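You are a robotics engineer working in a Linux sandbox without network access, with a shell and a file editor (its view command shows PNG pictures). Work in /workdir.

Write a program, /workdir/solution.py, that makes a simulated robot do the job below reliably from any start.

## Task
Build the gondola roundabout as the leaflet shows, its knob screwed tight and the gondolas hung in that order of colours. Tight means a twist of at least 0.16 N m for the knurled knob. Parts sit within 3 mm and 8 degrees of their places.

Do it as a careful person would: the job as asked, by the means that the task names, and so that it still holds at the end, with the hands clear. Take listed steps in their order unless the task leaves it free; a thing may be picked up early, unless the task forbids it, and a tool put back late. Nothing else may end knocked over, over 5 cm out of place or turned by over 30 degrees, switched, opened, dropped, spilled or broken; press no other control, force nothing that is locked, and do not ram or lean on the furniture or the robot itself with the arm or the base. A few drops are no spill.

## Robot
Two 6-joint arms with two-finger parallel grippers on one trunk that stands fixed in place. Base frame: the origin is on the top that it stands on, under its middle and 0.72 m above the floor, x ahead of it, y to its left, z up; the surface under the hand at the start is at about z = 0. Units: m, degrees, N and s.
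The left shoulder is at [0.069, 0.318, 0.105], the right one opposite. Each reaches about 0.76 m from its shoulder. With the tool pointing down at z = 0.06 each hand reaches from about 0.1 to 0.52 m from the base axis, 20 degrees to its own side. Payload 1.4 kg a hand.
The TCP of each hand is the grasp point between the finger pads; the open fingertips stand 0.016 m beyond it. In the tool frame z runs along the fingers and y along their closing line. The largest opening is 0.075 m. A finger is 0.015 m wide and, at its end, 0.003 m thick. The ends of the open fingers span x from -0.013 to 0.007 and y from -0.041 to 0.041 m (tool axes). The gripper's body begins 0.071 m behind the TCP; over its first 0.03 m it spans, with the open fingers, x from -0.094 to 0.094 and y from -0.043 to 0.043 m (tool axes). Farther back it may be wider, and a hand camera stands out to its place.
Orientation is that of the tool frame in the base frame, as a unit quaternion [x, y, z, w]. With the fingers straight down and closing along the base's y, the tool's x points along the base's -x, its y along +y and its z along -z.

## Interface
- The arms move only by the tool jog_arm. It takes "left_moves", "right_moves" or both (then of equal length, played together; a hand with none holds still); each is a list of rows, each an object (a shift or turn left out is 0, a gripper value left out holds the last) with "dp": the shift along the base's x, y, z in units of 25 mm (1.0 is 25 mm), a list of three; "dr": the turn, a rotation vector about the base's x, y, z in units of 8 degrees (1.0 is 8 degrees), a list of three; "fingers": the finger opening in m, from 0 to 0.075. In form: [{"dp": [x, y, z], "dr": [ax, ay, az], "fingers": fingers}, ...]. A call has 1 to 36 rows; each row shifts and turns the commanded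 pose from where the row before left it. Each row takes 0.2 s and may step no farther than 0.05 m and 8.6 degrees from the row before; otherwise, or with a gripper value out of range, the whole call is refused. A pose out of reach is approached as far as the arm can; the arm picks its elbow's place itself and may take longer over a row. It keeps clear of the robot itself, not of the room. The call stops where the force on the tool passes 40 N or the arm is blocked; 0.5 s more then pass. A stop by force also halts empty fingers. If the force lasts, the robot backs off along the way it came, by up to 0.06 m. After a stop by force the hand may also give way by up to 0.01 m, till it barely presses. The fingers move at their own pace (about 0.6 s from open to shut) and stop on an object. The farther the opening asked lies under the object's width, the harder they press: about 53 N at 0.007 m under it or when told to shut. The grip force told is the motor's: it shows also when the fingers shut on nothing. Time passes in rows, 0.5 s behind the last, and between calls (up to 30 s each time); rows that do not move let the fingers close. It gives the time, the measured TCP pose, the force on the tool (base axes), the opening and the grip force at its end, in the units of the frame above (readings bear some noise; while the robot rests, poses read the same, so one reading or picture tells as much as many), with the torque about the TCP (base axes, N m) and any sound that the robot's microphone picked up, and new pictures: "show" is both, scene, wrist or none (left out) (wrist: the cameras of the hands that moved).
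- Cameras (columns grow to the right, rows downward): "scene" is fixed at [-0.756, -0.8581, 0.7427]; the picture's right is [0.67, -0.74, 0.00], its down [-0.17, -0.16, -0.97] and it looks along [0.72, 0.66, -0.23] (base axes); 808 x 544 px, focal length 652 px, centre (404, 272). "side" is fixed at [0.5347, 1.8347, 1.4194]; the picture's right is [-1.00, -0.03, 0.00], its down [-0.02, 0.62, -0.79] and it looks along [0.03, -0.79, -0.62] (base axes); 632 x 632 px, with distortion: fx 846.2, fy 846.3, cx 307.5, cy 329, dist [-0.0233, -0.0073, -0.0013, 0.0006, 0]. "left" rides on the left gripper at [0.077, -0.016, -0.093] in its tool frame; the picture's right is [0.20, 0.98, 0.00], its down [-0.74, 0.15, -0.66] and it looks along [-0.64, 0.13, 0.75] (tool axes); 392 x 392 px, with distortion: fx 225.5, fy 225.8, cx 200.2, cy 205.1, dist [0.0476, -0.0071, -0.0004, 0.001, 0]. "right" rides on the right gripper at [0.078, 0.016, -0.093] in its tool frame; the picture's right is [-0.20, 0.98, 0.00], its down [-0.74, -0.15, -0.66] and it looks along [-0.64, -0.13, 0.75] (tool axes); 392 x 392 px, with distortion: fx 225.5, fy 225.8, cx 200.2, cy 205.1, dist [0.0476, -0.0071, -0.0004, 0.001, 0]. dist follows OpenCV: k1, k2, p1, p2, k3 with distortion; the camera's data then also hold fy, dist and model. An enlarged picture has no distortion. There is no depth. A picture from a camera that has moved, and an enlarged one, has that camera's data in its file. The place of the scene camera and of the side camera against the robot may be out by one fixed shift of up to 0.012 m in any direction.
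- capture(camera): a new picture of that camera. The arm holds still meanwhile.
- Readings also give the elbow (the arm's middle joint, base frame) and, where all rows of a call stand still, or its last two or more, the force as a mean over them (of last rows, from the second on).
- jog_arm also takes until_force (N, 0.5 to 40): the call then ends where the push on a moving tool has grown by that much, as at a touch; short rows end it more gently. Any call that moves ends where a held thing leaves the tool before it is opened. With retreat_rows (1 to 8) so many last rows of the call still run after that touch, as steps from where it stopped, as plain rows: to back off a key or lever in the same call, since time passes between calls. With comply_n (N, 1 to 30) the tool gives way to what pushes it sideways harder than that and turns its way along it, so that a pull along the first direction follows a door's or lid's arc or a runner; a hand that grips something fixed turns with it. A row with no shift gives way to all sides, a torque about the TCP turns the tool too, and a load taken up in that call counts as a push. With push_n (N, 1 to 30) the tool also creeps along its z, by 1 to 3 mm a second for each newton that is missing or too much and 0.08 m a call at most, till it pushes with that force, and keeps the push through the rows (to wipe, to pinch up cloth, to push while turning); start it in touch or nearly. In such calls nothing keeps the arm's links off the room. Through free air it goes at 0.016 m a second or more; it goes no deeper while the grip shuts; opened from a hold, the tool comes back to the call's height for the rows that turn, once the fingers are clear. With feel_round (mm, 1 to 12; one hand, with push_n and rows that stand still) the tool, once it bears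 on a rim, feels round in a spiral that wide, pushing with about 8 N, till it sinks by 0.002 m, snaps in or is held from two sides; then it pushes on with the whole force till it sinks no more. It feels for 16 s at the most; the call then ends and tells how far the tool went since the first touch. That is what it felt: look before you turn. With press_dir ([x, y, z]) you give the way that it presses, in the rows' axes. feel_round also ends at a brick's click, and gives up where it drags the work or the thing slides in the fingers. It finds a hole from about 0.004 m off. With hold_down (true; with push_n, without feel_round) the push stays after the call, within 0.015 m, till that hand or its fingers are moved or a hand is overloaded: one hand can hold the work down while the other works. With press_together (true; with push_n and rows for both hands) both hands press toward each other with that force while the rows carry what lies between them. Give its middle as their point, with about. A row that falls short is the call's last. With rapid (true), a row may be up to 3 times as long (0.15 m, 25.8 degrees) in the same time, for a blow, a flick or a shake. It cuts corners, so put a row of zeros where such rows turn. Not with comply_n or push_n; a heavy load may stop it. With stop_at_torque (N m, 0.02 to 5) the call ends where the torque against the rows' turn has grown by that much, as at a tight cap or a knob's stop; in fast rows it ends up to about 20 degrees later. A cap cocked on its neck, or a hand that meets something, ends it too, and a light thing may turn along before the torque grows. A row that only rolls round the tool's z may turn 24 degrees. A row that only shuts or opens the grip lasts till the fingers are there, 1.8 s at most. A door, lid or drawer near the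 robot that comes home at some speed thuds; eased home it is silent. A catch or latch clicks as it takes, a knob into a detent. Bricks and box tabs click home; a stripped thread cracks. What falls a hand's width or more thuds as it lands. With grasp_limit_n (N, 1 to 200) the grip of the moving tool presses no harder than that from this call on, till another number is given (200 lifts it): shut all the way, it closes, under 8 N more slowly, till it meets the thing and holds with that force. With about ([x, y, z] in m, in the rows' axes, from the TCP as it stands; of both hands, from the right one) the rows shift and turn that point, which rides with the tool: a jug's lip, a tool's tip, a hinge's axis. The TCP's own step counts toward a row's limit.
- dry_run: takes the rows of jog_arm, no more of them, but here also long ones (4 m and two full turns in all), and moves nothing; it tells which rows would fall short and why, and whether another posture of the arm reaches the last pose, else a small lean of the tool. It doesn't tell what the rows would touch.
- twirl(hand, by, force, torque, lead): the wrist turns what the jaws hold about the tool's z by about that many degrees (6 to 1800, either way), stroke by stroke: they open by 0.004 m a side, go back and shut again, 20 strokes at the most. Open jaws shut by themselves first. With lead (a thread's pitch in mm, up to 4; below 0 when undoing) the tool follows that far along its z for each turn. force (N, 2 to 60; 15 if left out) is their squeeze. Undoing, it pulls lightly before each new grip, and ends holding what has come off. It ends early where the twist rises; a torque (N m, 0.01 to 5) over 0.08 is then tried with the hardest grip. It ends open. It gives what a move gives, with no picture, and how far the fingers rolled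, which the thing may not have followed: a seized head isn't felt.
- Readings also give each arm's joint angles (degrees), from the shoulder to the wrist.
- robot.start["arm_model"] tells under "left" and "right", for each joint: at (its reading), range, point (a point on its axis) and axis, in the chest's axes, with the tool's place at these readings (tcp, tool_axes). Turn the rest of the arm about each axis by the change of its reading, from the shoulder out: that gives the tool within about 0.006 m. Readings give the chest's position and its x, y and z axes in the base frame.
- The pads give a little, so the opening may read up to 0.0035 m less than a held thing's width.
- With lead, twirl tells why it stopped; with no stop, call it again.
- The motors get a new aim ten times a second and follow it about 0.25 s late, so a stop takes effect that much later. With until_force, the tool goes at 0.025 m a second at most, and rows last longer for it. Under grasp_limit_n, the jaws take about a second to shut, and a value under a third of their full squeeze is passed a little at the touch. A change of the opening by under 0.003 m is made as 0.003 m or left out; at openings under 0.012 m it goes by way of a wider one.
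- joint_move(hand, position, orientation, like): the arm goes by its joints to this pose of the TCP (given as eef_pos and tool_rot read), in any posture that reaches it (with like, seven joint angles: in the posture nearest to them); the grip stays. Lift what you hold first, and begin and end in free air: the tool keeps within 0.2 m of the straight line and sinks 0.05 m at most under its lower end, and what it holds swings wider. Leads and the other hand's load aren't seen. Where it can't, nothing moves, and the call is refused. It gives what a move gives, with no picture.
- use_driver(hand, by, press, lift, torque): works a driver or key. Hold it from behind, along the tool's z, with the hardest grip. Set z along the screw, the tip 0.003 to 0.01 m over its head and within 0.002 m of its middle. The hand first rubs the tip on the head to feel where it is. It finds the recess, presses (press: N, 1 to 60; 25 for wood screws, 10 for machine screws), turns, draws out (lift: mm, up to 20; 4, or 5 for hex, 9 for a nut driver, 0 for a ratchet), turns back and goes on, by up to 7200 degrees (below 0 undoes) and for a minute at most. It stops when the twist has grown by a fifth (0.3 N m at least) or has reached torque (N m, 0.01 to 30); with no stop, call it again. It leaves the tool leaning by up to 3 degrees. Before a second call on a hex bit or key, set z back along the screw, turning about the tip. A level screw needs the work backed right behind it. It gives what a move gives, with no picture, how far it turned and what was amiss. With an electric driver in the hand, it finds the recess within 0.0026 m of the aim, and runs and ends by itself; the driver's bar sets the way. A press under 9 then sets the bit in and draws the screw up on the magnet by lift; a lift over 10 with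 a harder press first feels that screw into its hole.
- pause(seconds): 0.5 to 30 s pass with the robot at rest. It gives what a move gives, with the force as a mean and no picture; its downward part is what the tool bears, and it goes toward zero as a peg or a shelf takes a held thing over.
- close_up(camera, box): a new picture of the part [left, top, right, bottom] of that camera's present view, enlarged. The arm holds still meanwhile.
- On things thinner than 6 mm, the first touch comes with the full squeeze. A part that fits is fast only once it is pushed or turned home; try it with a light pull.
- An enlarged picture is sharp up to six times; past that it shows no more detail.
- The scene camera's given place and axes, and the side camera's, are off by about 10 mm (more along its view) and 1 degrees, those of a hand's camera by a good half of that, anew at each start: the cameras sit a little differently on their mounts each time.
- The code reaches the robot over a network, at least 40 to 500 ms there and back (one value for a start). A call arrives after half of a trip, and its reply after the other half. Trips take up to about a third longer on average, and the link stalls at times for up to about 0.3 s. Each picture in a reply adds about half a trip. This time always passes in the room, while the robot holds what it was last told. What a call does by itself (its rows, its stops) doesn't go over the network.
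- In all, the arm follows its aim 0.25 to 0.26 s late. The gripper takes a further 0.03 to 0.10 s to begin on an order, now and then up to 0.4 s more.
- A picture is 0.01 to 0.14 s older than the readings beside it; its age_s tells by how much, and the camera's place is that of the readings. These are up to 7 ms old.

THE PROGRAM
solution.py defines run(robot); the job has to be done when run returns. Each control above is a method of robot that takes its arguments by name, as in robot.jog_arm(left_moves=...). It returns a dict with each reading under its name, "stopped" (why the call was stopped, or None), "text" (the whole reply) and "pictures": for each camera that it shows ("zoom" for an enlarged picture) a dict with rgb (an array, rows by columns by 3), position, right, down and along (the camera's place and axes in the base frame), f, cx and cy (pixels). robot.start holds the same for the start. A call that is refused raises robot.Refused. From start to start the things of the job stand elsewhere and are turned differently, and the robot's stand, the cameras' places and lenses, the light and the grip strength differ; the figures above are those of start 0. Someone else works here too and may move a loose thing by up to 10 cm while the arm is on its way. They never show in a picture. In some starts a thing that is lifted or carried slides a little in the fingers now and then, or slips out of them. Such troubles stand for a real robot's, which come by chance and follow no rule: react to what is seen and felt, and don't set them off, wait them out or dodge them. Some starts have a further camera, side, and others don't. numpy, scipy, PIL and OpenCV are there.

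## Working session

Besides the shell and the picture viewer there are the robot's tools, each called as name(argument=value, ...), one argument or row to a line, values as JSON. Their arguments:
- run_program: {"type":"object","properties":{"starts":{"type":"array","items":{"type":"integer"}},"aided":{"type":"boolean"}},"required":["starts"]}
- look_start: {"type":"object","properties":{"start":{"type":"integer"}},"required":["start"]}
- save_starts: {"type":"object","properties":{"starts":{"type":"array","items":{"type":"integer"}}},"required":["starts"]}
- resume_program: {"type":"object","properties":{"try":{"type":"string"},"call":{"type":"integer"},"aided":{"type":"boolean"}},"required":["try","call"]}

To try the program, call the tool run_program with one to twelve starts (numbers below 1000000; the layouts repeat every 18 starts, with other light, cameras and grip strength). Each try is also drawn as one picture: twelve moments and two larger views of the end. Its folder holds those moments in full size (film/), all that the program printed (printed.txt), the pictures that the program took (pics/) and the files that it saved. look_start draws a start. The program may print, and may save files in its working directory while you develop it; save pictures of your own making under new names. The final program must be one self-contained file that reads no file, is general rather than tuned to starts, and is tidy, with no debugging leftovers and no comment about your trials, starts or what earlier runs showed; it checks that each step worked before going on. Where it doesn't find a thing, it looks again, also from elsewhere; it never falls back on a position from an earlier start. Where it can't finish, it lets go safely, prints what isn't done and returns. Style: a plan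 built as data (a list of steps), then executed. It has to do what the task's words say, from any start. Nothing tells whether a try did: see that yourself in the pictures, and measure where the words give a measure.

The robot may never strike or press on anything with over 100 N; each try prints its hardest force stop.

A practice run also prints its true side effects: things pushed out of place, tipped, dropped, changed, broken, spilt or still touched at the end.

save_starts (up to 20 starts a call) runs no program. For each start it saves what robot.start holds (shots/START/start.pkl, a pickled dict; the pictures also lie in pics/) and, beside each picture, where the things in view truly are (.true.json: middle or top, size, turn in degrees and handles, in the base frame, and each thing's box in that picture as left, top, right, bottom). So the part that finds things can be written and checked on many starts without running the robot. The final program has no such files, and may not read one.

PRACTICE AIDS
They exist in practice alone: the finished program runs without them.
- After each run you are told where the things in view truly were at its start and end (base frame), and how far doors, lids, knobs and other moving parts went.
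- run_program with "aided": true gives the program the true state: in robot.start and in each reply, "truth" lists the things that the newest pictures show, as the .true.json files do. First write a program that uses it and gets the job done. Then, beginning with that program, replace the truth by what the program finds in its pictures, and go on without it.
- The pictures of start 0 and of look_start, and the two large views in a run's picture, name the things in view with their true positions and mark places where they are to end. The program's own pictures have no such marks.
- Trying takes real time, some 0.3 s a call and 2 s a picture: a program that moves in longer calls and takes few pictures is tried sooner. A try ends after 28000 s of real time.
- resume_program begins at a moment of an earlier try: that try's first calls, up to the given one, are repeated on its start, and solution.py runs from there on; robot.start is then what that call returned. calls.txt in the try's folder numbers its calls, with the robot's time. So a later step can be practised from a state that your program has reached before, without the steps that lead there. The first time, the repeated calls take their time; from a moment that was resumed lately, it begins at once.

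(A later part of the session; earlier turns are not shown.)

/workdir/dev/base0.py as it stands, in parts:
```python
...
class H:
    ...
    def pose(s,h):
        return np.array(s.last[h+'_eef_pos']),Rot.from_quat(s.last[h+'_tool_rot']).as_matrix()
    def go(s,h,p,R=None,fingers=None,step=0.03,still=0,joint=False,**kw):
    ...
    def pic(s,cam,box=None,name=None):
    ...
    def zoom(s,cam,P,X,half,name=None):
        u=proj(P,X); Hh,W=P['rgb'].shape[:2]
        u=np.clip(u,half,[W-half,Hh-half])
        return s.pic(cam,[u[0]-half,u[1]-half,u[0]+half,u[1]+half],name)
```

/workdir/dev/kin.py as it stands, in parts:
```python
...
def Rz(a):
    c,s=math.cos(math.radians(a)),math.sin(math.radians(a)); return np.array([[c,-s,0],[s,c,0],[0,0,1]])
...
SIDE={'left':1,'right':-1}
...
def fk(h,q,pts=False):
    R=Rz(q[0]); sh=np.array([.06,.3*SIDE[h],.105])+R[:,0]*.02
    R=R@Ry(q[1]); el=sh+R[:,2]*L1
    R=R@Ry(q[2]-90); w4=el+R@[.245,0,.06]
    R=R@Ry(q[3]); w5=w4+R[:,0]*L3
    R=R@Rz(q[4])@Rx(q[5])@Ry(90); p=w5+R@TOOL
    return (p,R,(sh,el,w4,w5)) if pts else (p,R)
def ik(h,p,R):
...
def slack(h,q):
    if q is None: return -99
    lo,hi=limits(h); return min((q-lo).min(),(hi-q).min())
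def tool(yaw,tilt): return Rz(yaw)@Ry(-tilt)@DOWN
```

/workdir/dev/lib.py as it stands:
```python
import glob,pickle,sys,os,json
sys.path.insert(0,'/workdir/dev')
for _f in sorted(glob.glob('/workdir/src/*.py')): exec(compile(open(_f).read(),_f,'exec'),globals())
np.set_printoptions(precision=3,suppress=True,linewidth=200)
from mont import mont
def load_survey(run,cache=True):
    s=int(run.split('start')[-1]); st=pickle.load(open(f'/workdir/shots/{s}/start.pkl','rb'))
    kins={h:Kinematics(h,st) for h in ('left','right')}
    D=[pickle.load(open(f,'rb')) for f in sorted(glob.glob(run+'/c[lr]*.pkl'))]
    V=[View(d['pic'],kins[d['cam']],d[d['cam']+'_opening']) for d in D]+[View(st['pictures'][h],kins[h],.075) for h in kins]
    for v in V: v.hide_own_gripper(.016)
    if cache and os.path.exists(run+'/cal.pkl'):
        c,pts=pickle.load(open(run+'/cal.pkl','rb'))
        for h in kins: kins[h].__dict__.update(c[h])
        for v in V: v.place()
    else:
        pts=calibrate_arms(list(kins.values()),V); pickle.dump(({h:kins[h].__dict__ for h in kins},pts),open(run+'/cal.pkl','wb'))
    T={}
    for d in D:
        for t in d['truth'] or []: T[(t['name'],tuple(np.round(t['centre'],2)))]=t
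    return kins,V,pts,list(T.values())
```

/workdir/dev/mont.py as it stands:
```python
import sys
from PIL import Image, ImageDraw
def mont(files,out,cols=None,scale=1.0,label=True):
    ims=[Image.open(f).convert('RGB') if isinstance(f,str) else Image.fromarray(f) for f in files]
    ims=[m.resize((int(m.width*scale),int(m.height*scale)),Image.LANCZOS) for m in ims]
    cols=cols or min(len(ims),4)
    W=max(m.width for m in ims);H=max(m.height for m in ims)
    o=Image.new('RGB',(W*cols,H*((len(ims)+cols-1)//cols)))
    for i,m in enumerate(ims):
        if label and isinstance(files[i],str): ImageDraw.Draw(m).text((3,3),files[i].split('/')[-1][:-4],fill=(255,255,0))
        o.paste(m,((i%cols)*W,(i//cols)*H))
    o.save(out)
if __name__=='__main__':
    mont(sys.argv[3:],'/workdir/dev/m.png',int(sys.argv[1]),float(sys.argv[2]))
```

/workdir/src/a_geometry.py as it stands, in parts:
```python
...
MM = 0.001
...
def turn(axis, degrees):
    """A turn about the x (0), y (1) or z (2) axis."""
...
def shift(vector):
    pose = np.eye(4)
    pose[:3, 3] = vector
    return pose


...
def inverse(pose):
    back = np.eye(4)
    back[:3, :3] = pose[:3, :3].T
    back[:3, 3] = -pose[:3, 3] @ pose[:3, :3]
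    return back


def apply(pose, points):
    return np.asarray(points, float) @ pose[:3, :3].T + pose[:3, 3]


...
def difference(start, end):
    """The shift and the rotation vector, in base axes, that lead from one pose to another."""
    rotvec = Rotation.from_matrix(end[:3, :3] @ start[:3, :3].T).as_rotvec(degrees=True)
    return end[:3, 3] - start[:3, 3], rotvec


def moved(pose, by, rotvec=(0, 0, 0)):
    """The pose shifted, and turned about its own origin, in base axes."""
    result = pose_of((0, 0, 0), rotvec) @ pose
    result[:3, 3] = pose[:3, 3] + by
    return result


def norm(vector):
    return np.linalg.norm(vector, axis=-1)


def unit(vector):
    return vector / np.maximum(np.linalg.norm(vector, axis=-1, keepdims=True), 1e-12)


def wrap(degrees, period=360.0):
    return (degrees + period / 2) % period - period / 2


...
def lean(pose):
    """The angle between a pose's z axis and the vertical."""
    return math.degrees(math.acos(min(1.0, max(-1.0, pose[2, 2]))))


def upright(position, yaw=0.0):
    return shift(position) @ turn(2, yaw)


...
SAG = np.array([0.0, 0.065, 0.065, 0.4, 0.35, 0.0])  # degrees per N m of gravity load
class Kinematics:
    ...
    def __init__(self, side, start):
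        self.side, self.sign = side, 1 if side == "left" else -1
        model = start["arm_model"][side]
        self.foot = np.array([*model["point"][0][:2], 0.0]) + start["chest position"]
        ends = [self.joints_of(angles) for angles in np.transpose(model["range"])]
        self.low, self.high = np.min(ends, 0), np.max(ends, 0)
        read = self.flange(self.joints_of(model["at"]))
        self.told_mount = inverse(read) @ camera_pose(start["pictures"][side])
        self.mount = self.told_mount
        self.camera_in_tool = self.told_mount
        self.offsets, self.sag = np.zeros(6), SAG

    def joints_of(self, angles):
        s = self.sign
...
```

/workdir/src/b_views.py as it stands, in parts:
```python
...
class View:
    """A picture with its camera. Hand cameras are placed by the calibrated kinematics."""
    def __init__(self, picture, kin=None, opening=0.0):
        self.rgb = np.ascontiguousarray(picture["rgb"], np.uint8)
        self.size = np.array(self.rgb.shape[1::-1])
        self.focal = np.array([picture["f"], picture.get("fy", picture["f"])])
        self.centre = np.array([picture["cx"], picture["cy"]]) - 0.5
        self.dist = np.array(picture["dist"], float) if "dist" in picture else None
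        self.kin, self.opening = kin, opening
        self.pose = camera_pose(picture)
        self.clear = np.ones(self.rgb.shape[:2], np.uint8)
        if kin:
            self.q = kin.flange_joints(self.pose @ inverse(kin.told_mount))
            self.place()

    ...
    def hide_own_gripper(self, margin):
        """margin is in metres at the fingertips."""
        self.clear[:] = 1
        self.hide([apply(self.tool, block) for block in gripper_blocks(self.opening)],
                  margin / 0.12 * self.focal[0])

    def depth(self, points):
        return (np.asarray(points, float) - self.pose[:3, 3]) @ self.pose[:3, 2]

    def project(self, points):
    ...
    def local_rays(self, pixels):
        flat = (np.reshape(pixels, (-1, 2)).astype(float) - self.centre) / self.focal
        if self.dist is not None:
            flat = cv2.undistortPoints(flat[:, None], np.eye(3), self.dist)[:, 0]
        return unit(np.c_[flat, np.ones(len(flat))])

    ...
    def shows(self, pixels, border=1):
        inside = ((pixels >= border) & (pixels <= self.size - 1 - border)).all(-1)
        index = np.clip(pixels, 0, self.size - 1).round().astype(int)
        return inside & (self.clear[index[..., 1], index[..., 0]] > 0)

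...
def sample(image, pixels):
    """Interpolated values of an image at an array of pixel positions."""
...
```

```bash
cd /workdir; cat dev/kin.py dev/base0.py > solution.py; cat >> solution.py <<'E'
import sys,io
MO={'left':(np.array([85.7,-13.5,-102.])/1e3,Rot.from_rotvec([-34.39,-27.91,74.71],degrees=True).as_matrix()),'right':(np.array([72.6,16.1,-92.])/1e3,Rot.from_rotvec([-29.51,-36.19,96.86],degrees=True).as_matrix())}
def run(robot):
    sys.stdout=open('log.txt','w')
    h=H(robot)
    def gq(a,q,still=2,**k): h.go(a,*fk(a,np.array(q,float)),joint=True,step=0.035,still=still,**k)
    T={t['name']:np.array(t['centre']) for t in robot.start['truth']}
    b=T['roundabout base']
    for a in SIDE:
        q=ik(a,*h.cmd[a]); gq(a,[q[0],0,62,80,0,q[5]],0); gq(a,[10*SIDE[a],-30,80,75,0,0],fingers=0.)
    if b[1]<.3:
        rng=np.random.default_rng(0);L=[]
        for a,p,R in (('left',[.33,.35,.24],tool(10,28)),('left',[.25,.45,.14],tool(70,25)),('right',[.5,-.25,.13],tool(0,25)),('right',[.27,-.25,.11],tool(40,0))):
            p=np.array(p);h.go(a,p+[0,0,.0],R,joint=True,still=2)
            for i in range(45):
                q=ik(a,p,R)+rng.normal(0,1,6)*[.7,1.6,1.6,1.6,1,1]
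                h.go(a,*fk(a,q),step=.01);L.append((a,q,{k:v for k,v in h.last.items() if k.startswith(a)},0))
                if i%5==0: h.go(a,*fk(a,q),still=5);L.append((a,q,{k:v for k,v in h.last.items() if k.startswith(a)},1))
        pickle.dump(L,open('fric.pkl','wb'));return
    T['knob']=np.array([.115,-.06,.01])
    def look(a,X,size,name,dist,elev,az=0,zmin=.1):
        best=None
        for daz in (0,15,-15,30,-30,45,-45,60,-60,90,-90):
          A=np.radians(math.degrees(math.atan2(X[1]-.3*SIDE[a],X[0]-.06))+az+daz);e=np.radians(elev)
          c=X-dist*np.array([np.cos(A)*np.cos(e),np.sin(A)*np.cos(e),-np.sin(e)])
          for up in (15,22,30):
            for dy in (0,20,-20):
              R=tool(np.degrees(A)-11*SIDE[a]+dy,49-elev+up);p=c-R@MO[a][0]
              if slack(a,ik(a,p,R))>3 and p[2]>zmin and np.hypot(c[0]-.06,c[1]-.3*SIDE[a])>.1 and (min(np.linalg.norm((x-b)[:2]) for x in (p,c,(p+c)/2))>.09 or min(p[2],c[2])>.225): best=best or (p,R,c)
        if not best: print('no',name);return
        p,R,c=best
        q=ik(a,p,R);q0=ik(a,*h.cmd[a])
        gq(a,[q0[0],-15,70,75,0,q0[5]],0);gq(a,[q[0],-15,70,75,0,q[5]],0)
        h.go(a,p,R,joint=True,still=2);P=h.pic(a,name=name+'_f')
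        pm,Rm=h.pose(a);Rc=Rm@Rz(2.7 if a=='left' else -3.4)@MO[a][1]
        P.update(position=pm+Rm@MO[a][0],right=Rc[:,0],down=Rc[:,1],along=Rc[:,2])
        h.zoom(a,P,X,max(33,min(190,(size/2+.008)/dist*225*1.2)),name=name)
    for n,sz in (('lift wheel',.18),('bearing ring',.03),('short mast sleeve',.035),('yellow gondola',.08),('knob',.06)):
        look('right',T[n],sz,n.split()[-1]+'_a',.19,35,zmin=.09);look('right',T[n],sz,n.split()[-1]+'_b',.2,75)
    look('right',T['lift wheel']+[-.01,.045,0],.09,'fork_a',.17,40,zmin=.06);look('right',T['lift wheel']+[0,.045,0],.09,'fork_b',.17,80,zmin=.05)
    gq('right',[-10,-30,80,75,0,0])
    for n,sz in (('station house',.06),('station roof',.06),('long mast sleeve',.045),('toy fir',.07),('red slalom flag',.07)):
        look('left',T[n],sz,n.split()[-1]+'_c',.23,36)
    look('left',b+[0,0,.08],.03,'mast',.17,33,zmin=.22);look('left',b+[.08,-.08,-.073],.05,'hole',.3,60,zmin=.2);look('left',b+[0,0,-.03],.25,'plate',.32,58,az=60,zmin=.2)
    sys.stdout.flush()
E
```

```text
(no output)
```

run_program(
  starts=[0,2,4],
  aided=true,
)

```text
start 0: the program ran to its end; ended at 216 s after 100 calls; force stops 0; side effects: none; picture: runs/009_start0/film.png
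truly, at the start (base frame, m): roundabout base middle [0.31, 0.345, 0.098], turned -90.0 degrees; toy fir middle [0.444, 0.721, 0.044], turned 26.0 degrees; toy fir middle [0.377, 0.502, 0.044], turned -14.0 degrees; red slalom flag middle [0.415, 0.564, 0.041], turned -90.0 degrees; blue slalom flag middle [0.415, 0.496, 0.041], turned -90.0 degrees; station house middle [0.256, 0.725, 0.024], turned 24.0 degrees; station roof middle [0.23, 0.59, 0.02], turned -90.0 degrees; long mast sleeve middle [0.245, 0.532, 0.027], turned -157.0 degrees; short mast sleeve middle [0.216, -0.194, 0.021], turned 81.0 degrees; bearing ring middle [0.236, -0.018, 0.014], turned 102.0 degrees; lift wheel middle [0.353, -0.212, 0.021], turned 88.0 degrees; red gondola middle [0.454, 0.623, 0.046], turned 91.0 degrees; yellow gondola middle [0.288, 0.048, 0.046], turned -111.0 degrees; blue gondola middle [0.342, 0.653, 0.046], turned -29.0 degrees; green gondola middle [0.283, 0.206, 0.046], turned 71.0 degrees; orange gondola middle [0.311, 0.584, 0.046], turned 113.0 degrees
truly, at the end (base frame, m): roundabout base middle [0.31, 0.345, 0.098], turned -90.0 degrees; toy fir middle [0.444, 0.721, 0.044], turned 26.0 degrees; toy fir middle [0.377, 0.502, 0.044], turned -14.0 degrees; red slalom flag middle [0.415, 0.564, 0.041], turned -90.0 degrees; blue slalom flag middle [0.415, 0.496, 0.041], turned -90.0 degrees; station house middle [0.256, 0.725, 0.024], turned 24.0 degrees; station roof middle [0.23, 0.59, 0.02], turned -90.0 degrees; long mast sleeve middle [0.245, 0.532, 0.027], turned -157.0 degrees; short mast sleeve middle [0.216, -0.194, 0.021], turned 81.0 degrees; bearing ring middle [0.236, -0.018, 0.014], turned 102.0 degrees; lift wheel middle [0.353, -0.212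, 0.021], turned 88.0 degrees; red gondola middle [0.454, 0.623, 0.046], turned 91.0 degrees; yellow gondola middle [0.288, 0.048, 0.046], turned -111.0 degrees; blue gondola middle [0.342, 0.653, 0.046], turned -29.0 degrees; green gondola middle [0.283, 0.206, 0.046], turned 71.0 degrees; orange gondola middle [0.311, 0.584, 0.046], turned 113.0 degrees

start 2: the program ran to its end; ended at 300 s after 224 calls; force stops 0; side effects: none; picture: runs/009_start2/film.png
truly, at the start (base frame, m): roundabout base middle [0.36, 0.145, 0.098], turned -90.0 degrees; toy fir middle [0.519, 0.489, 0.035], turned 86.0 degrees; toy fir middle [0.519, 0.436, 0.035], turned 26.0 degrees; red slalom flag middle [0.465, 0.364, 0.041], turned -90.0 degrees; blue slalom flag middle [0.465, 0.296, 0.041], turned -90.0 degrees; station house middle [0.362, 0.412, 0.024], turned 104.0 degrees; station roof middle [0.28, 0.39, 0.02], turned -90.0 degrees; long mast sleeve middle [0.28, 0.305, 0.027], turned -90.0 degrees; short mast sleeve middle [0.201, -0.275, 0.01], turned 102.0 degrees; bearing ring middle [0.272, -0.323, 0.014], turned -105.0 degrees; lift wheel middle [0.412, -0.393, 0.021], turned 92.0 degrees; red gondola middle [0.447, 0.461, 0.046], turned -28.0 degrees; yellow gondola middle [0.317, -0.156, 0.046], turned -118.0 degrees; blue gondola middle [0.36, 0.601, 0.017], turned 3.0 degrees; green gondola middle [0.429, -0.21, 0.046], turned 142.0 degrees; orange gondola middle [0.506, 0.376, 0.046], turned -102.0 degrees
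truly, at the end (base frame, m): roundabout base middle [0.36, 0.145, 0.098], turned -90.0 degrees; toy fir middle [0.519, 0.489, 0.035], turned 86.0 degrees; toy fir middle [0.519, 0.436, 0.035], turned 26.0 degrees; red slalom flag middle [0.465, 0.364, 0.041], turned -90.0 degrees; blue slalom flag middle [0.465, 0.296, 0.041], turned -90.0 degrees; station house middle [0.362, 0.412, 0.024], turned 104.0 degrees; station roof middle [0.28, 0.39, 0.02], turned -90.0 degrees; long mast sleeve middle [0.28, 0.305, 0.027], turned -90.0 degrees; short mast sleeve middle [0.201, -0.275, 0.01], turned 102.0 degrees; bearing ring middle [0.272, -0.323, 0.014], turned -105.0 degrees; lift wheel middle [0.412, -0.393, 0.021], turned 92.0 degrees; red gondola middle [0.447, 0.461, 0.046], turned -28.0 degrees; yellow gondola middle [0.317, -0.156, 0.046], turned -118.0 degrees; blue gondola middle [0.36, 0.601, 0.017], turned 3.0 degrees; green gondola middle [0.429, -0.21, 0.046], turned 142.0 degrees; orange gondola middle [0.506, 0.376, 0.046], turned -102.0 degrees

start 4: the program ran to its end; ended at 297 s after 224 calls; force stops 0; side effects: none; picture: runs/009_start4/film.png
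truly, at the start (base frame, m): roundabout base middle [0.31, 0.145, 0.098], turned -90.0 degrees; toy fir middle [0.294, 0.354, 0.044], turned -117.0 degrees; toy fir middle [0.382, 0.369, 0.044], turned -87.0 degrees; red slalom flag middle [0.415, 0.364, 0.041], turned -90.0 degrees; blue slalom flag middle [0.415, 0.296, 0.041], turned -90.0 degrees; station house middle [0.23, 0.485, 0.024], turned -90.0 degrees; station roof middle [0.23, 0.39, 0.02], turned -90.0 degrees; long mast sleeve middle [0.093, 0.438, 0.018], turned -13.0 degrees; short mast sleeve middle [0.233, -0.377, 0.021], turned 133.0 degrees; bearing ring middle [0.142, -0.223, 0.005], turned 169.0 degrees; lift wheel middle [0.36, -0.34, 0.021], turned -90.0 degrees; red gondola middle [0.535, 0.494, 0.017], turned 86.0 degrees; yellow gondola middle [0.283, -0.162, 0.046], turned 57.0 degrees; blue gondola middle [0.287, 0.515, 0.046], turned 101.0 degrees; green gondola middle [0.423, -0.18, 0.046], turned 70.0 degrees; orange gondola middle [0.376, 0.424, 0.046], turned 175.0 degrees
truly, at the end (base frame, m): roundabout base middle [0.31, 0.145, 0.098], turned -90.0 degrees; toy fir middle [0.294, 0.354, 0.044], turned -117.0 degrees; toy fir middle [0.382, 0.369, 0.044], turned -87.0 degrees; red slalom flag middle [0.415, 0.364, 0.041], turned -90.0 degrees; blue slalom flag middle [0.415, 0.296, 0.041], turned -90.0 degrees; station house middle [0.23, 0.485, 0.024], turned -90.0 degrees; station roof middle [0.23, 0.39, 0.02], turned -90.0 degrees; long mast sleeve middle [0.093, 0.438, 0.018], turned -13.0 degrees; short mast sleeve middle [0.233, -0.377, 0.021], turned 133.0 degrees; bearing ring middle [0.142, -0.223, 0.005], turned 169.0 degrees; lift wheel middle [0.36,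 -0.34, 0.021], turned -90.0 degrees; red gondola middle [0.535, 0.494, 0.017], turned 86.0 degrees; yellow gondola middle [0.283, -0.162, 0.046], turned 57.0 degrees; blue gondola middle [0.287, 0.515, 0.046], turned 101.0 degrees; green gondola middle [0.423, -0.18, 0.046], turned 70.0 degrees; orange gondola middle [0.376, 0.424, 0.046], turned 175.0 degrees
```

```bash
cd /workdir; grep '^no' runs/009_start0/log.txt; python3 - <<'E'
import sys,glob; sys.path.insert(0,'dev')
from mont import mont
F=[f for f in sorted(glob.glob('runs/009_start0/*.png')) if not f.endswith('_f.png') and 'film' not in f]
mont(F,'dev/m.png',5,.9)
E
```

```text
no plate
```

View /workdir/dev/m.png

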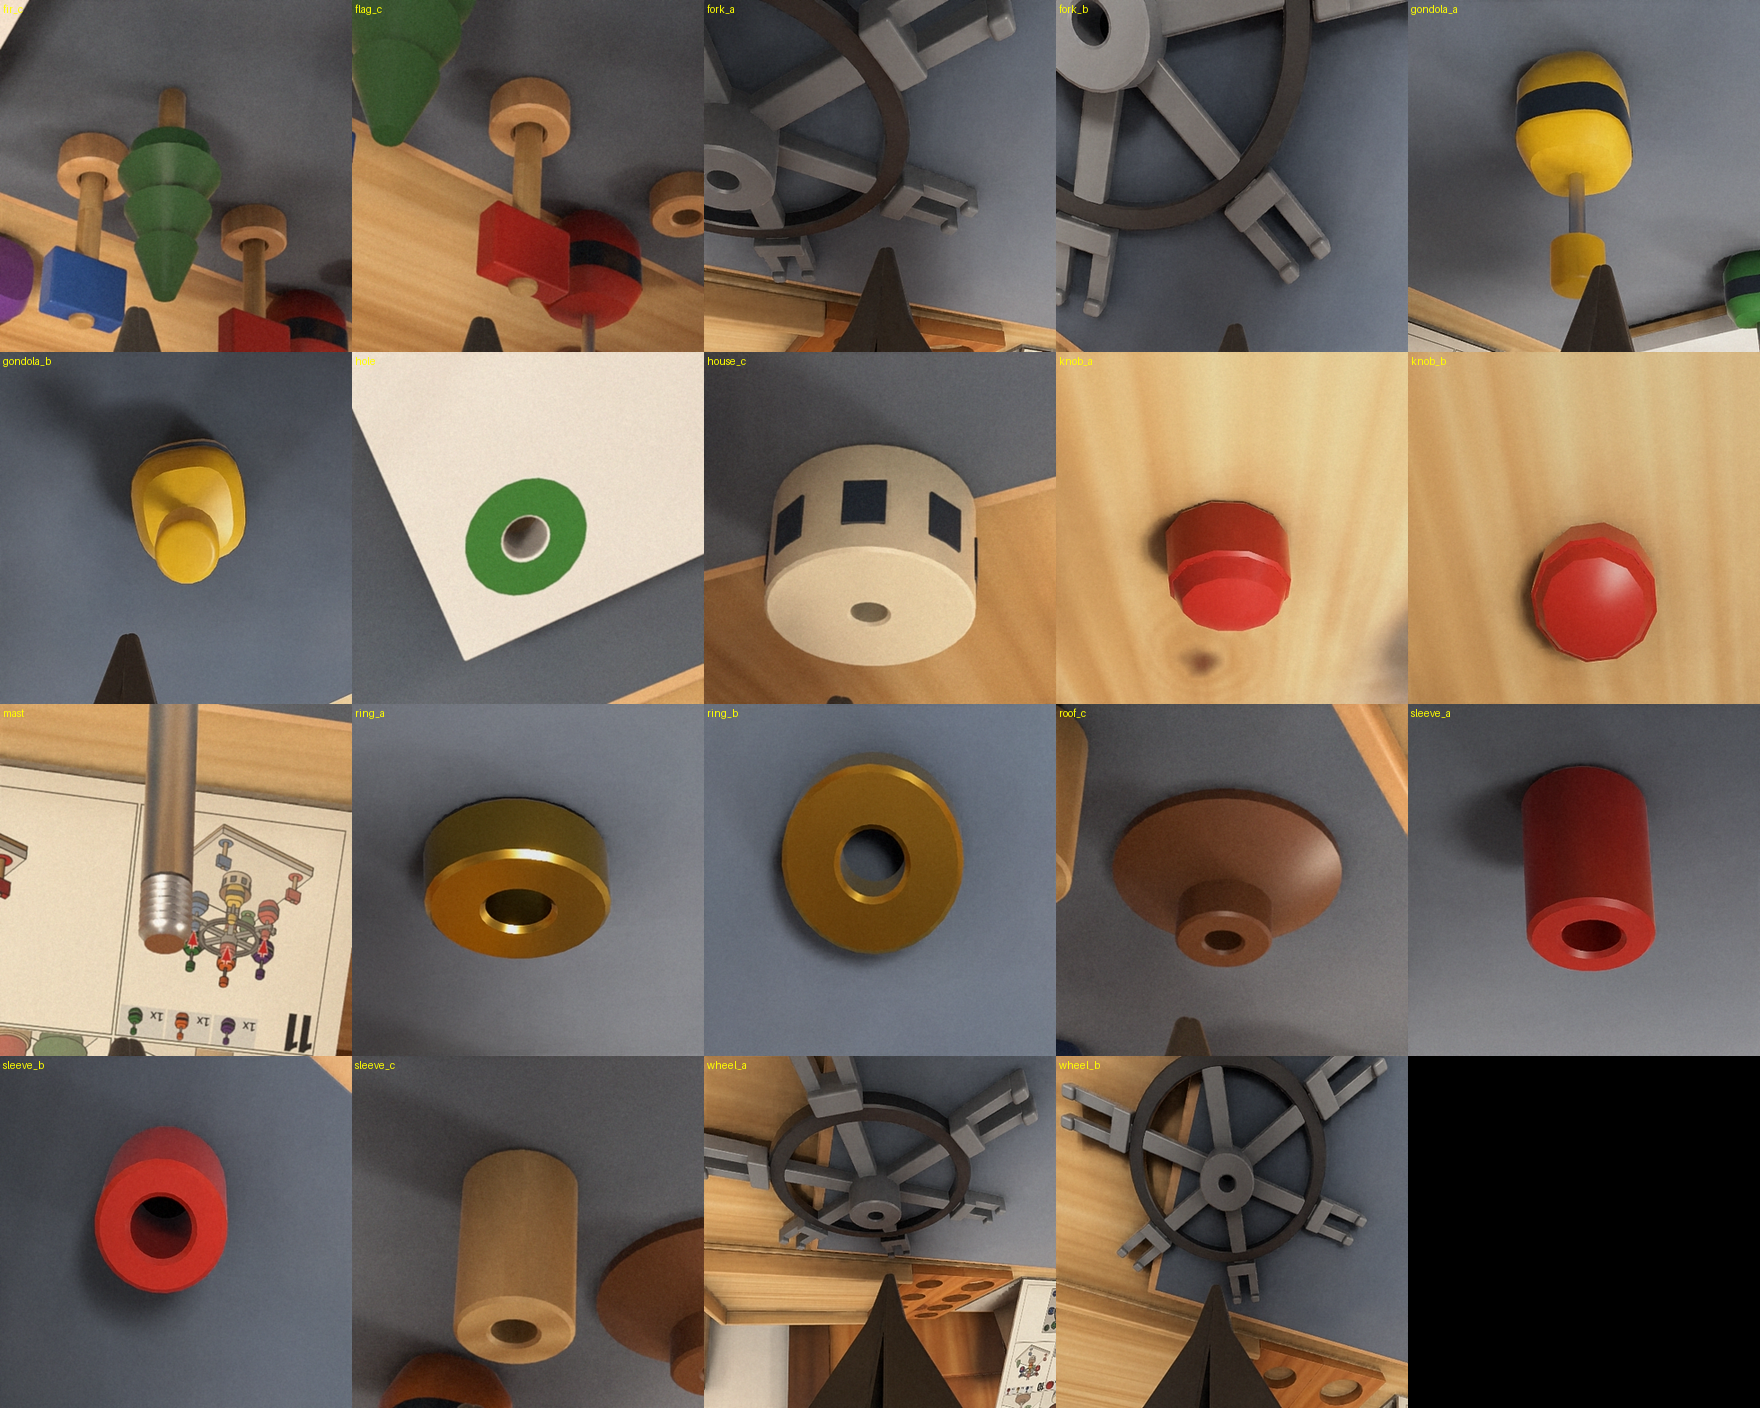

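```bash
cd /workdir
cat > src/c_shapes.py <<'E'
# ---------------------------------------------------------------- shapes

@dataclass
class Face:
    corners: np.ndarray   # four, counter-clockwise seen from outside; a triangle repeats one
    colour: str
    play: float = 0.0     # how far the real outline may lie from this one


def lathe(profile, colour, centre=(0, 0), play=0.0, sides=28):
    """A body of revolution. The profile, (r, z[, colour from here on]) in mm, runs up the outside."""
    angles = np.arange(sides + 1) % sides * 2 * math.pi / sides
    circle = np.c_[np.cos(angles), np.sin(angles)] * (1 + (math.pi / sides) ** 2 / 4)
    rings = [np.c_[circle * r + centre, np.full(sides + 1, z)] * MM for r, z, *_ in profile]
    faces = []
    for point, low, high in zip(profile, rings, rings[1:]):
        colour = point[2] if len(point) > 2 else colour
        faces += [Face(np.array([low[k], low[k + 1], high[k + 1], high[k]]), colour, play * MM)
                  for k in range(sides)]
    return faces


def tube(radius, height, colour, bore=4.75, chamfer=0.8):
    c = chamfer
    return lathe([(bore, c), (bore + c, 0), (radius - c, 0), (radius, c), (radius, height - c),
                  (radius - c, height), (bore + c, height), (bore, height - c, "any"), (bore, c)], colour)


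def block(xs, ys, zs, colour, yaw=0.0):
    corners = apply(turn(2, yaw), np.array(list(itertools.product(xs, ys, zs))) * MM)
    sides = ((0, 1, 3, 2), (4, 6, 7, 5), (0, 4, 5, 1), (2, 3, 7, 6), (0, 2, 6, 4), (1, 5, 7, 3))
    return [Face(corners[list(side)], colour) for side in sides]


class Shape:
    """A surface of flat faces that tells which of its edges and colours a camera would see."""

    def __init__(self, faces):
        self.corners = np.array([face.corners for face in faces])
        self.colours = np.array([face.colour for face in faces])
        area = np.cross(self.corners[:, 2] - self.corners[:, 0], self.corners[:, 3] - self.corners[:, 1])
        self.normals, self.areas, self.centres = unit(area), norm(area) / 2, self.corners.mean(1)
        shared = {}
        for number, corners in enumerate(np.round(self.corners, 6)):
            for a, b in zip(map(tuple, corners), map(tuple, np.roll(corners, -1, 0))):
                if a != b:
                    shared.setdefault((min(a, b), max(a, b)), []).append(number)
        self.edges = np.array(list(shared))
        self.beside = np.array([(numbers[0], numbers[-1]) for numbers in shared.values()])
        one, other = self.beside.T
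        self.play = np.array([face.play for face in faces])[one]
        self.painted = (one == other) | (self.colours[one] != self.colours[other])
        self.creased = (self.normals[one] * self.normals[other]).sum(1) < 0.8
        points = self.corners.reshape(-1, 3)
        self.middle = (points.min(0) + points.max(0)) / 2
        self.reach = norm(points - self.middle).max()

    def hides(self, points, eye):
        """Which points (in the shape's frame) lie behind one of its faces."""
        height = ((eye - self.centres) * self.normals).sum(1)
        front = height > 0
        corners, rays = self.corners[front] - eye, (points - eye).astype(np.float32)
        walls = np.cross(np.roll(corners, -1, 1), corners).astype(np.float32)
        behind = -(rays - 0.6 * MM * unit(rays)) @ self.normals[front].T.astype(np.float32) > height[front]
        for k in range(4):
            behind &= rays @ walls[:, k].T >= 0
        return behind.any(1)

    def outline(self, eye, count):
        """About count points on the visible edges: place, direction, weight and play."""
        front = (((eye - self.centres) * self.normals).sum(1) > 0)[self.beside]
        plain = (front[:, 0] != front[:, 1]) | (self.painted & front.any(1))
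        weight = np.where(plain, 1.0, 0.5 * (self.creased & front.any(1)))
        run = self.edges[:, 1] - self.edges[:, 0]
        length = norm(np.cross(run, unit(self.edges[:, 0] - eye))) * (weight > 0)
        which, share = spread_evenly(length, int(count * 1.4))
        points = self.edges[which, 0] + run[which] * share[:, None]
        seen = ~self.hides(points, eye)
        which = which[seen]
        return points[seen], unit(run[which]), weight[which], self.play[which]

    def skin(self, eye, count):
        """About count points on the visible faces, and their colours."""
        facing = np.maximum((unit(eye - self.centres) * self.normals).sum(1) - 0.2, 0)
        which, u = spread_evenly(self.areas * facing * (self.colours != "any"), count)
        u, v = 0.1 + 0.8 * u[:, None], 0.1 + 0.8 * (np.arange(count) * 0.618 % 1)[:, None]
        a, b, c, d = self.corners[which].transpose(1, 0, 2)
        points = (a * (1 - u) + b * u) * (1 - v) + (d * (1 - u) + c * u) * v
        seen = ~self.hides(points, eye)
        return points[seen], self.colours[which[seen]]


def spread_evenly(sizes, count):
    """Deals count marks over pieces of these sizes: each mark's piece, and how far into it."""
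    ends = np.cumsum(sizes)
    marks = (np.arange(count) + 0.5) / count * ends[-1]
    which = np.searchsorted(ends, marks)
    return which, 1 - (ends[which] - marks) / np.maximum(sizes[which], 1e-12)


E
cat > src/e_fitting.py <<'E'
# ---------------------------------------------------------------- finding shapes in pictures

def gradients(view):
    """The colour gradients along x and y, in units of the picture's grain."""
    if "gradients" not in view.cache:
        lab = cv2.cvtColor(view.rgb.astype(np.float32) / 255, cv2.COLOR_RGB2Lab)
        lab = cv2.GaussianBlur(lab, (0, 0), 0.9)
        dx, dy = cv2.Scharr(lab, -1, 1, 0, scale=1 / 32), cv2.Scharr(lab, -1, 0, 1, scale=1 / 32)
        grain = 0.35 + 2 * float(np.percentile(norm(dx[::3, ::3]), 35))
        view.cache["gradients"] = dx / grain, dy / grain
    return view.cache["gradients"]


def edge_strength(across, along):
    """0 to 1, from the gradient's size across an expected edge and along it."""
    excess = np.maximum(across - 1.5 * along, 0)
    return excess ** 2 / (excess ** 2 + 1.0)


def edge_maps(view, blur):
    """For eight directions, how well an edge of that direction shows at or near each pixel."""
    if ("edges", blur) not in view.cache:
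        dx, dy = gradients(view)
        maps = []
        for angle in np.arange(8) * math.pi / 8:
            c, s = math.cos(angle), math.sin(angle)
            across = norm(dx * c + dy * s)
            crest = across >= 1.05 * cv2.GaussianBlur(across, (0, 0), 1.5)
            strength = edge_strength(across, norm(dy * c - dx * s)) * crest
            if blur:
                strength = cv2.dilate(strength, cv2.getStructuringElement(cv2.MORPH_ELLIPSE, (2 * blur + 1,) * 2))
            maps.append(cv2.GaussianBlur(strength, (0, 0), 0.5 + 0.6 * blur))
        view.cache["edges", blur] = maps
    return view.cache["edges", blur]


def colour_map(view, colour):
    """How well each pixel fits a colour of COLOURS, 0 to 1."""
    if colour not in view.cache:
        balanced = view.rgb / (255 * view.kin.white)
        hsv = cv2.cvtColor(cv2.GaussianBlur(balanced.astype(np.float32), (0, 0), 0.7), cv2.COLOR_RGB2HSV)
        off = 0.0
        for k, ((low, high), soft) in enumerate(zip(COLOURS[colour], (4.0, 0.07, 0.08))):
            away = hsv[..., k] - (low + high) / 2
            off = off + (np.maximum(np.abs(wrap(away) if k == 0 else away) - (high - low) / 2, 0) / soft) ** 2
        view.cache[colour] = np.exp(-off / 2).astype(np.float32)
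    return view.cache[colour]


def eye_in(pose, view):
    return apply(inverse(pose), view.pose[:3, 3])


def unhidden(view, points, others):
    """Which points show in the picture, behind none of the other (shape, pose) pairs."""
    eye = view.pose[:3, 3]
    seen = view.shows(view.project(points), 3) & (view.depth(points) > 0.02)
    for shape, pose in others:
        to_middle = apply(pose, shape.middle) - eye
        near = seen & (norm(np.cross(unit(points - eye), to_middle)) < shape.reach)
        if near.any():
            seen[near] = ~shape.hides(apply(inverse(pose), points[near]), eye_in(pose, view))
    return seen


def edge_marks(view, shape, pose, count):
    """Outline points of a shape with their pixels, the normals there, weights and play."""
    points, runs, weights, play = shape.outline(eye_in(pose, view), count)
    pixels = view.project(apply(pose, points))
    along = unit(view.project(apply(pose, points + runs * MM)) - pixels)
    return points, pixels, np.c_[-along[:, 1], along[:, 0]], weights, play


def direction_bins(normals):
    return np.round(np.arctan2(normals[:, 1], normals[:, 0]) / (math.pi / 8)).astype(int) % 8


def slide(view, shape, pose, radius, others=(), blur=None):
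    """Slides a shape's image over the picture, by up to radius (m): best score and shifted pose."""
    middle = apply(pose, shape.middle)
    scale = view.scale(middle)
    span = int(min(radius * scale + 1, 150))
    blur = int(np.clip(0.6 * MM * scale, 0, 4)) if blur is None else blur
    points, pixels, normals, weights, _ = edge_marks(view, shape, pose, 150)
    skin, colours = shape.skin(eye_in(pose, view), 40)
    edges = edge_maps(view, blur)
    marks = [[(("edges", blur, k), edges[k], pixel, w) for k, pixel, w in zip(direction_bins(normals), pixels, weights)],
             [(c, colour_map(view, c), pixel, 1.0) for c, pixel in zip(colours, view.project(apply(pose, skin)))]]
    if others:
        marks = [list(itertools.compress(group, unhidden(view, apply(pose, at), others)))
                 for group, at in zip(marks, (points, skin))]
    scores, padded, pad = [], {}, 2 * span + 1
    for group in marks:
        total = np.zeros((pad, pad), np.float32)
        for key, image, pixel, weight in group:
            u, v = pixel.round().astype(int) + pad - span
            if 0 <= u <= view.size[0] + pad and 0 <= v <= view.size[1] + pad:
                if key not in padded:
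                    padded[key] = np.pad((image - 0.25) * view.clear, pad)
                total += weight * padded[key][v:v + pad, u:u + pad]
        scores.append(0.25 + total / max(sum(mark[3] for mark in group), 1e-6))
    score = scores[0] * (0.25 + 0.75 * scores[1])
    v, u = np.unravel_index(score.argmax(), score.shape)
    ray = view.pose[:3, :3] @ view.local_rays(view.project(middle) + (u - span, v - span))[0]
    eye = view.pose[:3, 3]
    return float(score.max()), shift(eye + ray * norm(middle - eye) - middle) @ pose


def back_to_level(view, shape, pose, height):
    """The pose moved along the line of sight until its origin is at this height."""
    ray = unit(apply(pose, shape.middle) - view.pose[:3, 3])
    return shift(ray * (height - pose[2, 3]) / min(ray[2], -0.15)) @ pose


@dataclass
class Edges:
    """Edges found in one picture: for outline points, a pixel and the normal of the edge there."""
    view: View
    points: np.ndarray
    pixels: np.ndarray
    normals: np.ndarray
    strength: np.ndarray
    weights: np.ndarray
    noise: np.ndarray

    def misses(self, pose):
        """In units of the expected noise."""
        return ((self.view.project(apply(pose, self.points)) - self.pixels) * self.normals).sum(1) / self.noise

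    def trust(self, pose):
        return np.sqrt(self.weights * self.strength) / (1 + (self.misses(pose) / 1.5) ** 2)


def find_edges(view, shape, pose, tolerance, others=(), count=300):
    """Takes for each outline point the likeliest edge across it, within about tolerance (m)."""
    marks = edge_marks(view, shape, pose, count)
    seen = unhidden(view, apply(pose, marks[0]), others)
    points, pixels, normals, weights, play = (values[seen] for values in marks)
    if not len(points):
        return Edges(view, points, pixels, normals, weights, weights, play)
    noise = np.clip(np.hypot(tolerance, play) * view.focal[0] / view.depth(apply(pose, points)), 0.6, 16)
    steps = np.arange(-int(2.5 * noise.max()) - 2, int(2.5 * noise.max()) + 3)
    lines = pixels[:, None] + steps[:, None] * normals[:, None]
    dx, dy = (sample(g, lines) for g in gradients(view))
    nx, ny = normals[:, 0, None, None], normals[:, 1, None, None]
    across = norm(dx * nx + dy * ny)
    strength = edge_strength(across, norm(dy * nx - dx * ny)) * view.shows(lines)
    before, here, after = across[:, :-2], across[:, 1:-1], across[:, 2:]
    strength = strength[:, 1:-1] * (here > before) * (here >= after)
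    best = (strength * here ** 0.3 * np.exp(-0.5 * (steps[1:-1] / (1.5 * noise[:, None])) ** 2)).argmax(1)
    pick = np.arange(len(best)), best
    curve = np.minimum(before[pick] - 2 * here[pick] + after[pick], -1e-6)
    offset = steps[1:-1][best] + np.clip(0.5 * (before[pick] - after[pick]) / curve, -0.5, 0.5)
    return Edges(view, points, pixels + offset[:, None] * normals, normals, strength[pick], weights, noise)


@dataclass
class Fit:
    pose: np.ndarray
    edges: float       # share of the visible outline that was found
    colour: float      # share of the visible surface that has its colour
    shown: float       # how many whole outlines the pictures show between them
    found: list

    @property
    def score(self):
        return self.edges * (0.25 + 0.75 * self.colour) * min(1.0, self.shown / 0.3)


def fit(views, shape, pose, spread, others=(), prior=None, tolerance=1.2 * MM, count=300):
    """Refines a pose on the edges in these pictures.

    spread tells how far it may be from the prior: along x, y, z (m) and about them (degrees).
    """
    prior = pose if prior is None else prior
    spread = np.array(spread, float)
    to_middle, back = shift(shape.middle), shift(-shape.middle)
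    x = np.concatenate(difference(prior @ to_middle, pose @ to_middle)) / spread

    def pose_at(values):
        return moved(prior @ to_middle, values[:3] * spread[:3], values[3:] * spread[3:]) @ back

    for width in np.geomspace(tolerance, 0.15 * MM, 6):
        found = [find_edges(view, shape, pose_at(x), width, others, count) for view in views]
        for _ in range(2):
            trust = 0.5 * np.concatenate([edges.trust(pose_at(x)) for edges in found])
            misses = [np.concatenate([edges.misses(at) for edges in found]) * trust
                      for at in map(pose_at, x + np.r_[np.zeros((1, 6)), np.eye(6) * 1e-3])]
            slopes = (np.array(misses[1:]) - misses[0]) / 1e-3
            x = x - np.linalg.solve(slopes @ slopes.T + np.eye(6), slopes @ misses[0] + x)
    pose = pose_at(x)
    hits = sum((e.weights * e.strength * (np.abs(e.misses(pose)) < 2)).sum() for e in found)
    likeness = []
    for view in views:
        skin, colours = shape.skin(eye_in(pose, view), 40)
        seen = unhidden(view, apply(pose, skin), others)
        pixels = view.project(apply(pose, skin[seen])).round().astype(int)
        likeness += [colour_map(view, c)[v, u] for c, (u, v) in zip(colours[seen], pixels)]
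    return Fit(pose, hits / max(sum(e.weights.sum() for e in found), 1.0),
               float(np.mean(likeness)) if likeness else 0.0, sum(len(e.points) for e in found) / count, found)


E
python3 - <<'E'
import re
s=open('/workdir/src/b_views.py').read()
s=s.replace("        self.kin, self.opening = kin, opening\n","        self.kin, self.opening, self.cache = kin, opening, {}\n")
open('/workdir/src/b_views.py','w').write(s)
s=open('/workdir/src/a_geometry.py').read()
s=s.replace("        self.offsets, self.sag = np.zeros(6), SAG\n","        self.offsets, self.sag = np.zeros(6), SAG\n        self.white = np.ones(3)\n")
open('/workdir/src/a_geometry.py','w').write(s)
E
cat > dev/dims.py <<'E'
from lib import *
import lib,collections
lib.COLOURS=collections.defaultdict(lambda:((0,360),(0,1),(0,2)))
kins,V,pts,T=load_survey('/workdir/runs/008_start0')
def vw(n):
    d=pickle.load(open(f'/workdir/runs/009_start0/{n}.pkl','rb'));v=View(d['pic'],kins[d['cam']],0.);v.hide_own_gripper(.006);return v
def draw(v,sh,pose,S=2):
    im=cv2.resize(v.rgb,None,fx=S,fy=S,interpolation=cv2.INTER_CUBIC)
    for p in edge_marks(v,sh,pose,700)[1]: cv2.circle(im,tuple(((p+.5)*S-.5).round().astype(int).tolist()),1,(0,255,255),-1)
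    return im
def gond(p): return lathe([(0,0),(p[0],0),(p[1],p[2]),(p[3],p[4],'dark'),(p[3],p[5],'c'),(p[6],p[7]),(p[8],p[9]),(0,p[10])],'c',play=1.2)+lathe([(p[11],p[10]-1),(p[11],p[12]+1)],'any',sides=14)+lathe([(0,p[12]),(p[13]-1,p[12]),(p[13],p[12]+1),(p[13],73),(p[13]-1,74),(0,74)],'c')
def fir(p): return lathe([(0,0),(p[0],0),(p[0],p[1])],'w')+lathe([(0,p[1]),(p[2],p[1]),(p[3],p[4]),(15,p[5]),(p[6],p[7]),(p[8],p[9]),(p[10],p[11]),(p[12],p[13]),(p[14],69),(0,69)],'g')
def flag(p): return lathe([(p[0],9),(p[0],63.3),(p[0]-.7,64),(0,64)],'w')+block((-13,13),(-4.5,4.5),(p[1],p[2]),'r')+tube(p[3],p[4],'w',p[5])
def knob(p): return lathe([(0,0),(p[0],0),(p[0],p[1]),(p[2],p[3]),(p[4],p[5]),(0,p[5]+.5)],'r',play=.25)
def roof(p): return lathe([(0,0),(29,0),(29,p[0]),(p[1],p[2]),(p[1],21.2),(p[1]-.8,22),(5.55,22),(4.75,21.2,'any'),(4.75,0)],'b')
def wheel(p):
    F=tube(p[0],24,'g',chamfer=.6)+lathe([(p[1],p[3]),(p[2],p[3]),(p[2],p[4]),(p[1],p[4]),(p[1],p[3])],'d',sides=40)
    for a in range(0,360,60):
        F+=block((p[0]-1,p[8]),(-p[5],p[5]),(0,p[6]),'g',a)+block((p[8],p[9]),(-p[10],p[10]),(0,p[7]),'g',a)
        for s in ((p[11],p[10]),(-p[10],-p[11])): F+=block((p[9],p[12]),s,(0,p[13]),'g',a)+block((p[12],91),s,(0,p[14]),'g',a)
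    return F
J={'gondola':(gond,[12,15,5,16,15,23,15.5,30,11.5,37,40,2,60,6.5],['gondola_a','gondola_b'],[.288,.048,.009],0),
'fir':(fir,[4,17,11.5,11.5,25,30,10,40,12.5,43,7,53,8.5,56,2.8],['fir_c'],[.377,.502,.009],0),
'flag':(flag,[3.7,44,62,11,9,4.7],['flag_c'],[.415,.564,.009],90),
'knob':(knob,[14,14,12.5,15.5,11,21],['knob_a','knob_b'],[.115,-.06,0],0),
'roof':(roof,[2.5,11,11],['roof_c'],[.23,.59,.009],0),
'ring':(lambda p:tube(13,9,'b',p[0],p[1]),[4.75,.8],['ring_a','ring_b'],[.236,-.018,.009],0),
'short':(lambda p:tube(p[2],24,'b',p[0],p[1]),[4.75,.8,10],['sleeve_a','sleeve_b'],[.216,-.194,.009],0),
'long':(lambda p:tube(p[2],36,'b',p[0],p[1]),[4.75,.8,12],['sleeve_c'],[.245,.532,.009],0),
'house':(lambda p:tube(p[2],30,'b',p[0],p[1]),[4.75,.8,26],['house_c'],[.256,.725,.009],0),
'wheel':(wheel,[13,50,56,0,9,4.5,8,13,57,65,9,3.7,86,8,12],['wheel_a','wheel_b','fork_a','fork_b'],[.353,-.212,.009],88)}
out=[]
for n in sys.argv[1:]:
    f,p0,names,pos,yaw=J[n];p0=np.array(p0,float);p=p0.copy();vs=[vw(a) for a in names];sh=Shape(f(p));poses=[];pri=[]
    for v in vs:
        P=upright(pos,yaw)
        for r in (.03,.005): P=back_to_level(v,sh,slide(v,sh,P,r,blur=4)[1],pos[2])
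        poses.append(P);pri.append(P)
    SP=np.array([.02,.02,.004 if n!='knob' else .0005,.7,.7,3])
    for it in range(10):
        sh=Shape(f(p));shs=[Shape(f(p+e*.05)) for e in np.eye(len(p))];A=[];b=[]
        for k,v in enumerate(vs):
            e=find_edges(v,sh,poses[k],max(.00015,.0015*.7**it),count=900);w=e.trust(poses[k]);m=e.misses(poses[k]);X=e.points.copy()
            run=sh.edges[:,1]-sh.edges[:,0];t=np.clip(((X[:,None]-sh.edges[:,0])*run).sum(2)/(run**2).sum(1),0,1);i=norm(X[:,None]-sh.edges[:,0]-t[...,None]*run).argmin(1);t=t[np.arange(len(i)),i][:,None]
            C=sh.corners.reshape(-1,3);ia=norm(sh.edges[i,0][:,None]-C).argmin(1);ib=norm(sh.edges[i,1][:,None]-C).argmin(1)
            Jm=np.zeros((len(m),len(p)+6*len(vs)))
            for j,s2 in enumerate(shs):
                D=s2.corners.reshape(-1,3)-C;e.points=X+D[ia]*(1-t)+D[ib]*t;Jm[:,j]=(e.misses(poses[k])-m)/.05
            e.points=X
            for j,d in enumerate(np.diag(SP)*1e-3): Jm[:,len(p)+6*k+j]=(e.misses(moved(poses[k],d[:3],d[3:]))-m)/1e-3
            A.append(Jm*w[:,None]);b.append(m*w)
        A=np.vstack(A)*.5;b=np.concatenate(b)*.5;x=np.r_[p-p0,np.concatenate([np.concatenate(difference(a,c))/SP for a,c in zip(pri,poses)])];W=np.r_[np.full(len(p),.2),np.ones(6*len(vs))]
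        d=-np.linalg.solve(A.T@A+np.diag(W),A.T@b+W*x);p+=d[:len(p)]
        poses=[moved(P,dd[:3],dd[3:]) for P,dd in zip(poses,d[len(p):].reshape(-1,6)*SP)]
    print(n,p.round(2).tolist(),[(P[:3,3]*1000).round(1).tolist()+[round(lean(P),1)] for P in poses])
    out+=[draw(v,Shape(f(p)),P,1.3) for v,P in zip(vs,poses)][::2] if n not in ('ring','short','long','house') else []
mont(out,'/workdir/dev/m.png',4)
E
cd dev; time python3 dims.py ring short long house roof knob flag fir gondola wheel
```

```text
ring [4.63, 0.04] [[237.4, -16.3, 4.7, 1.4], [235.7, -18.2, 6.4, 1.4]]
short [4.84, 0.01, 10.51] [[219.2, -188.2, 3.9, 1.4], [218.5, -193.9, -0.4, 1.2]]
long [4.67, 0.01, 12.44] [[248.5, 540.2, 1.9, 0.6]]
house [4.71, 0.02, 27.27] [[258.4, 736.5, -3.2, 0.7]]
roof [2.93, 11.93, 11.95] [[229.0, 593.2, 6.3, 0.7]]
knob [14.95, 11.42, 12.71, 15.8, 12.09, 17.22] [[115.2, -40.5, 0.4, 1.3], [114.7, -39.9, -0.2, 1.1]]
flag [4.08, 43.22, 62.42, 12.21, 11.19, 4.84] [[415.4, 569.4, -1.2, 0.8]]
fir [4.01, 14.38, 12.44, 10.3, 25.17, 29.15, 9.19, 39.55, 12.57, 41.41, 6.15, 52.51, 8.94, 53.43, 2.97] [[377.0, 505.5, 2.9, 0.6]]
gondola [12.0, 16.32, 4.53, 17.86, 16.86, 26.57, 15.94, 30.23, 13.46, 34.95, 39.5, 2.42, 59.72, 7.81] [[285.5, 43.5, 8.0, 1.0], [288.6, 47.4, 8.2, 0.8]]
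wheel [15.02, 49.69, 56.99, 0.01, 7.42, 4.89, 7.04, 10.87, 57.5, 66.18, 9.97, 4.07, 86.55, 7.55, 10.65] [[351.5, -213.4, 6.1, 1.2], [353.5, -213.1, 5.2, 1.3], [352.8, -213.7, 5.3, 1.2], [353.6, -213.4, 5.6, 0.9]]
real	0m36.041s
user	0m40.169s
sys	0m3.599s
```

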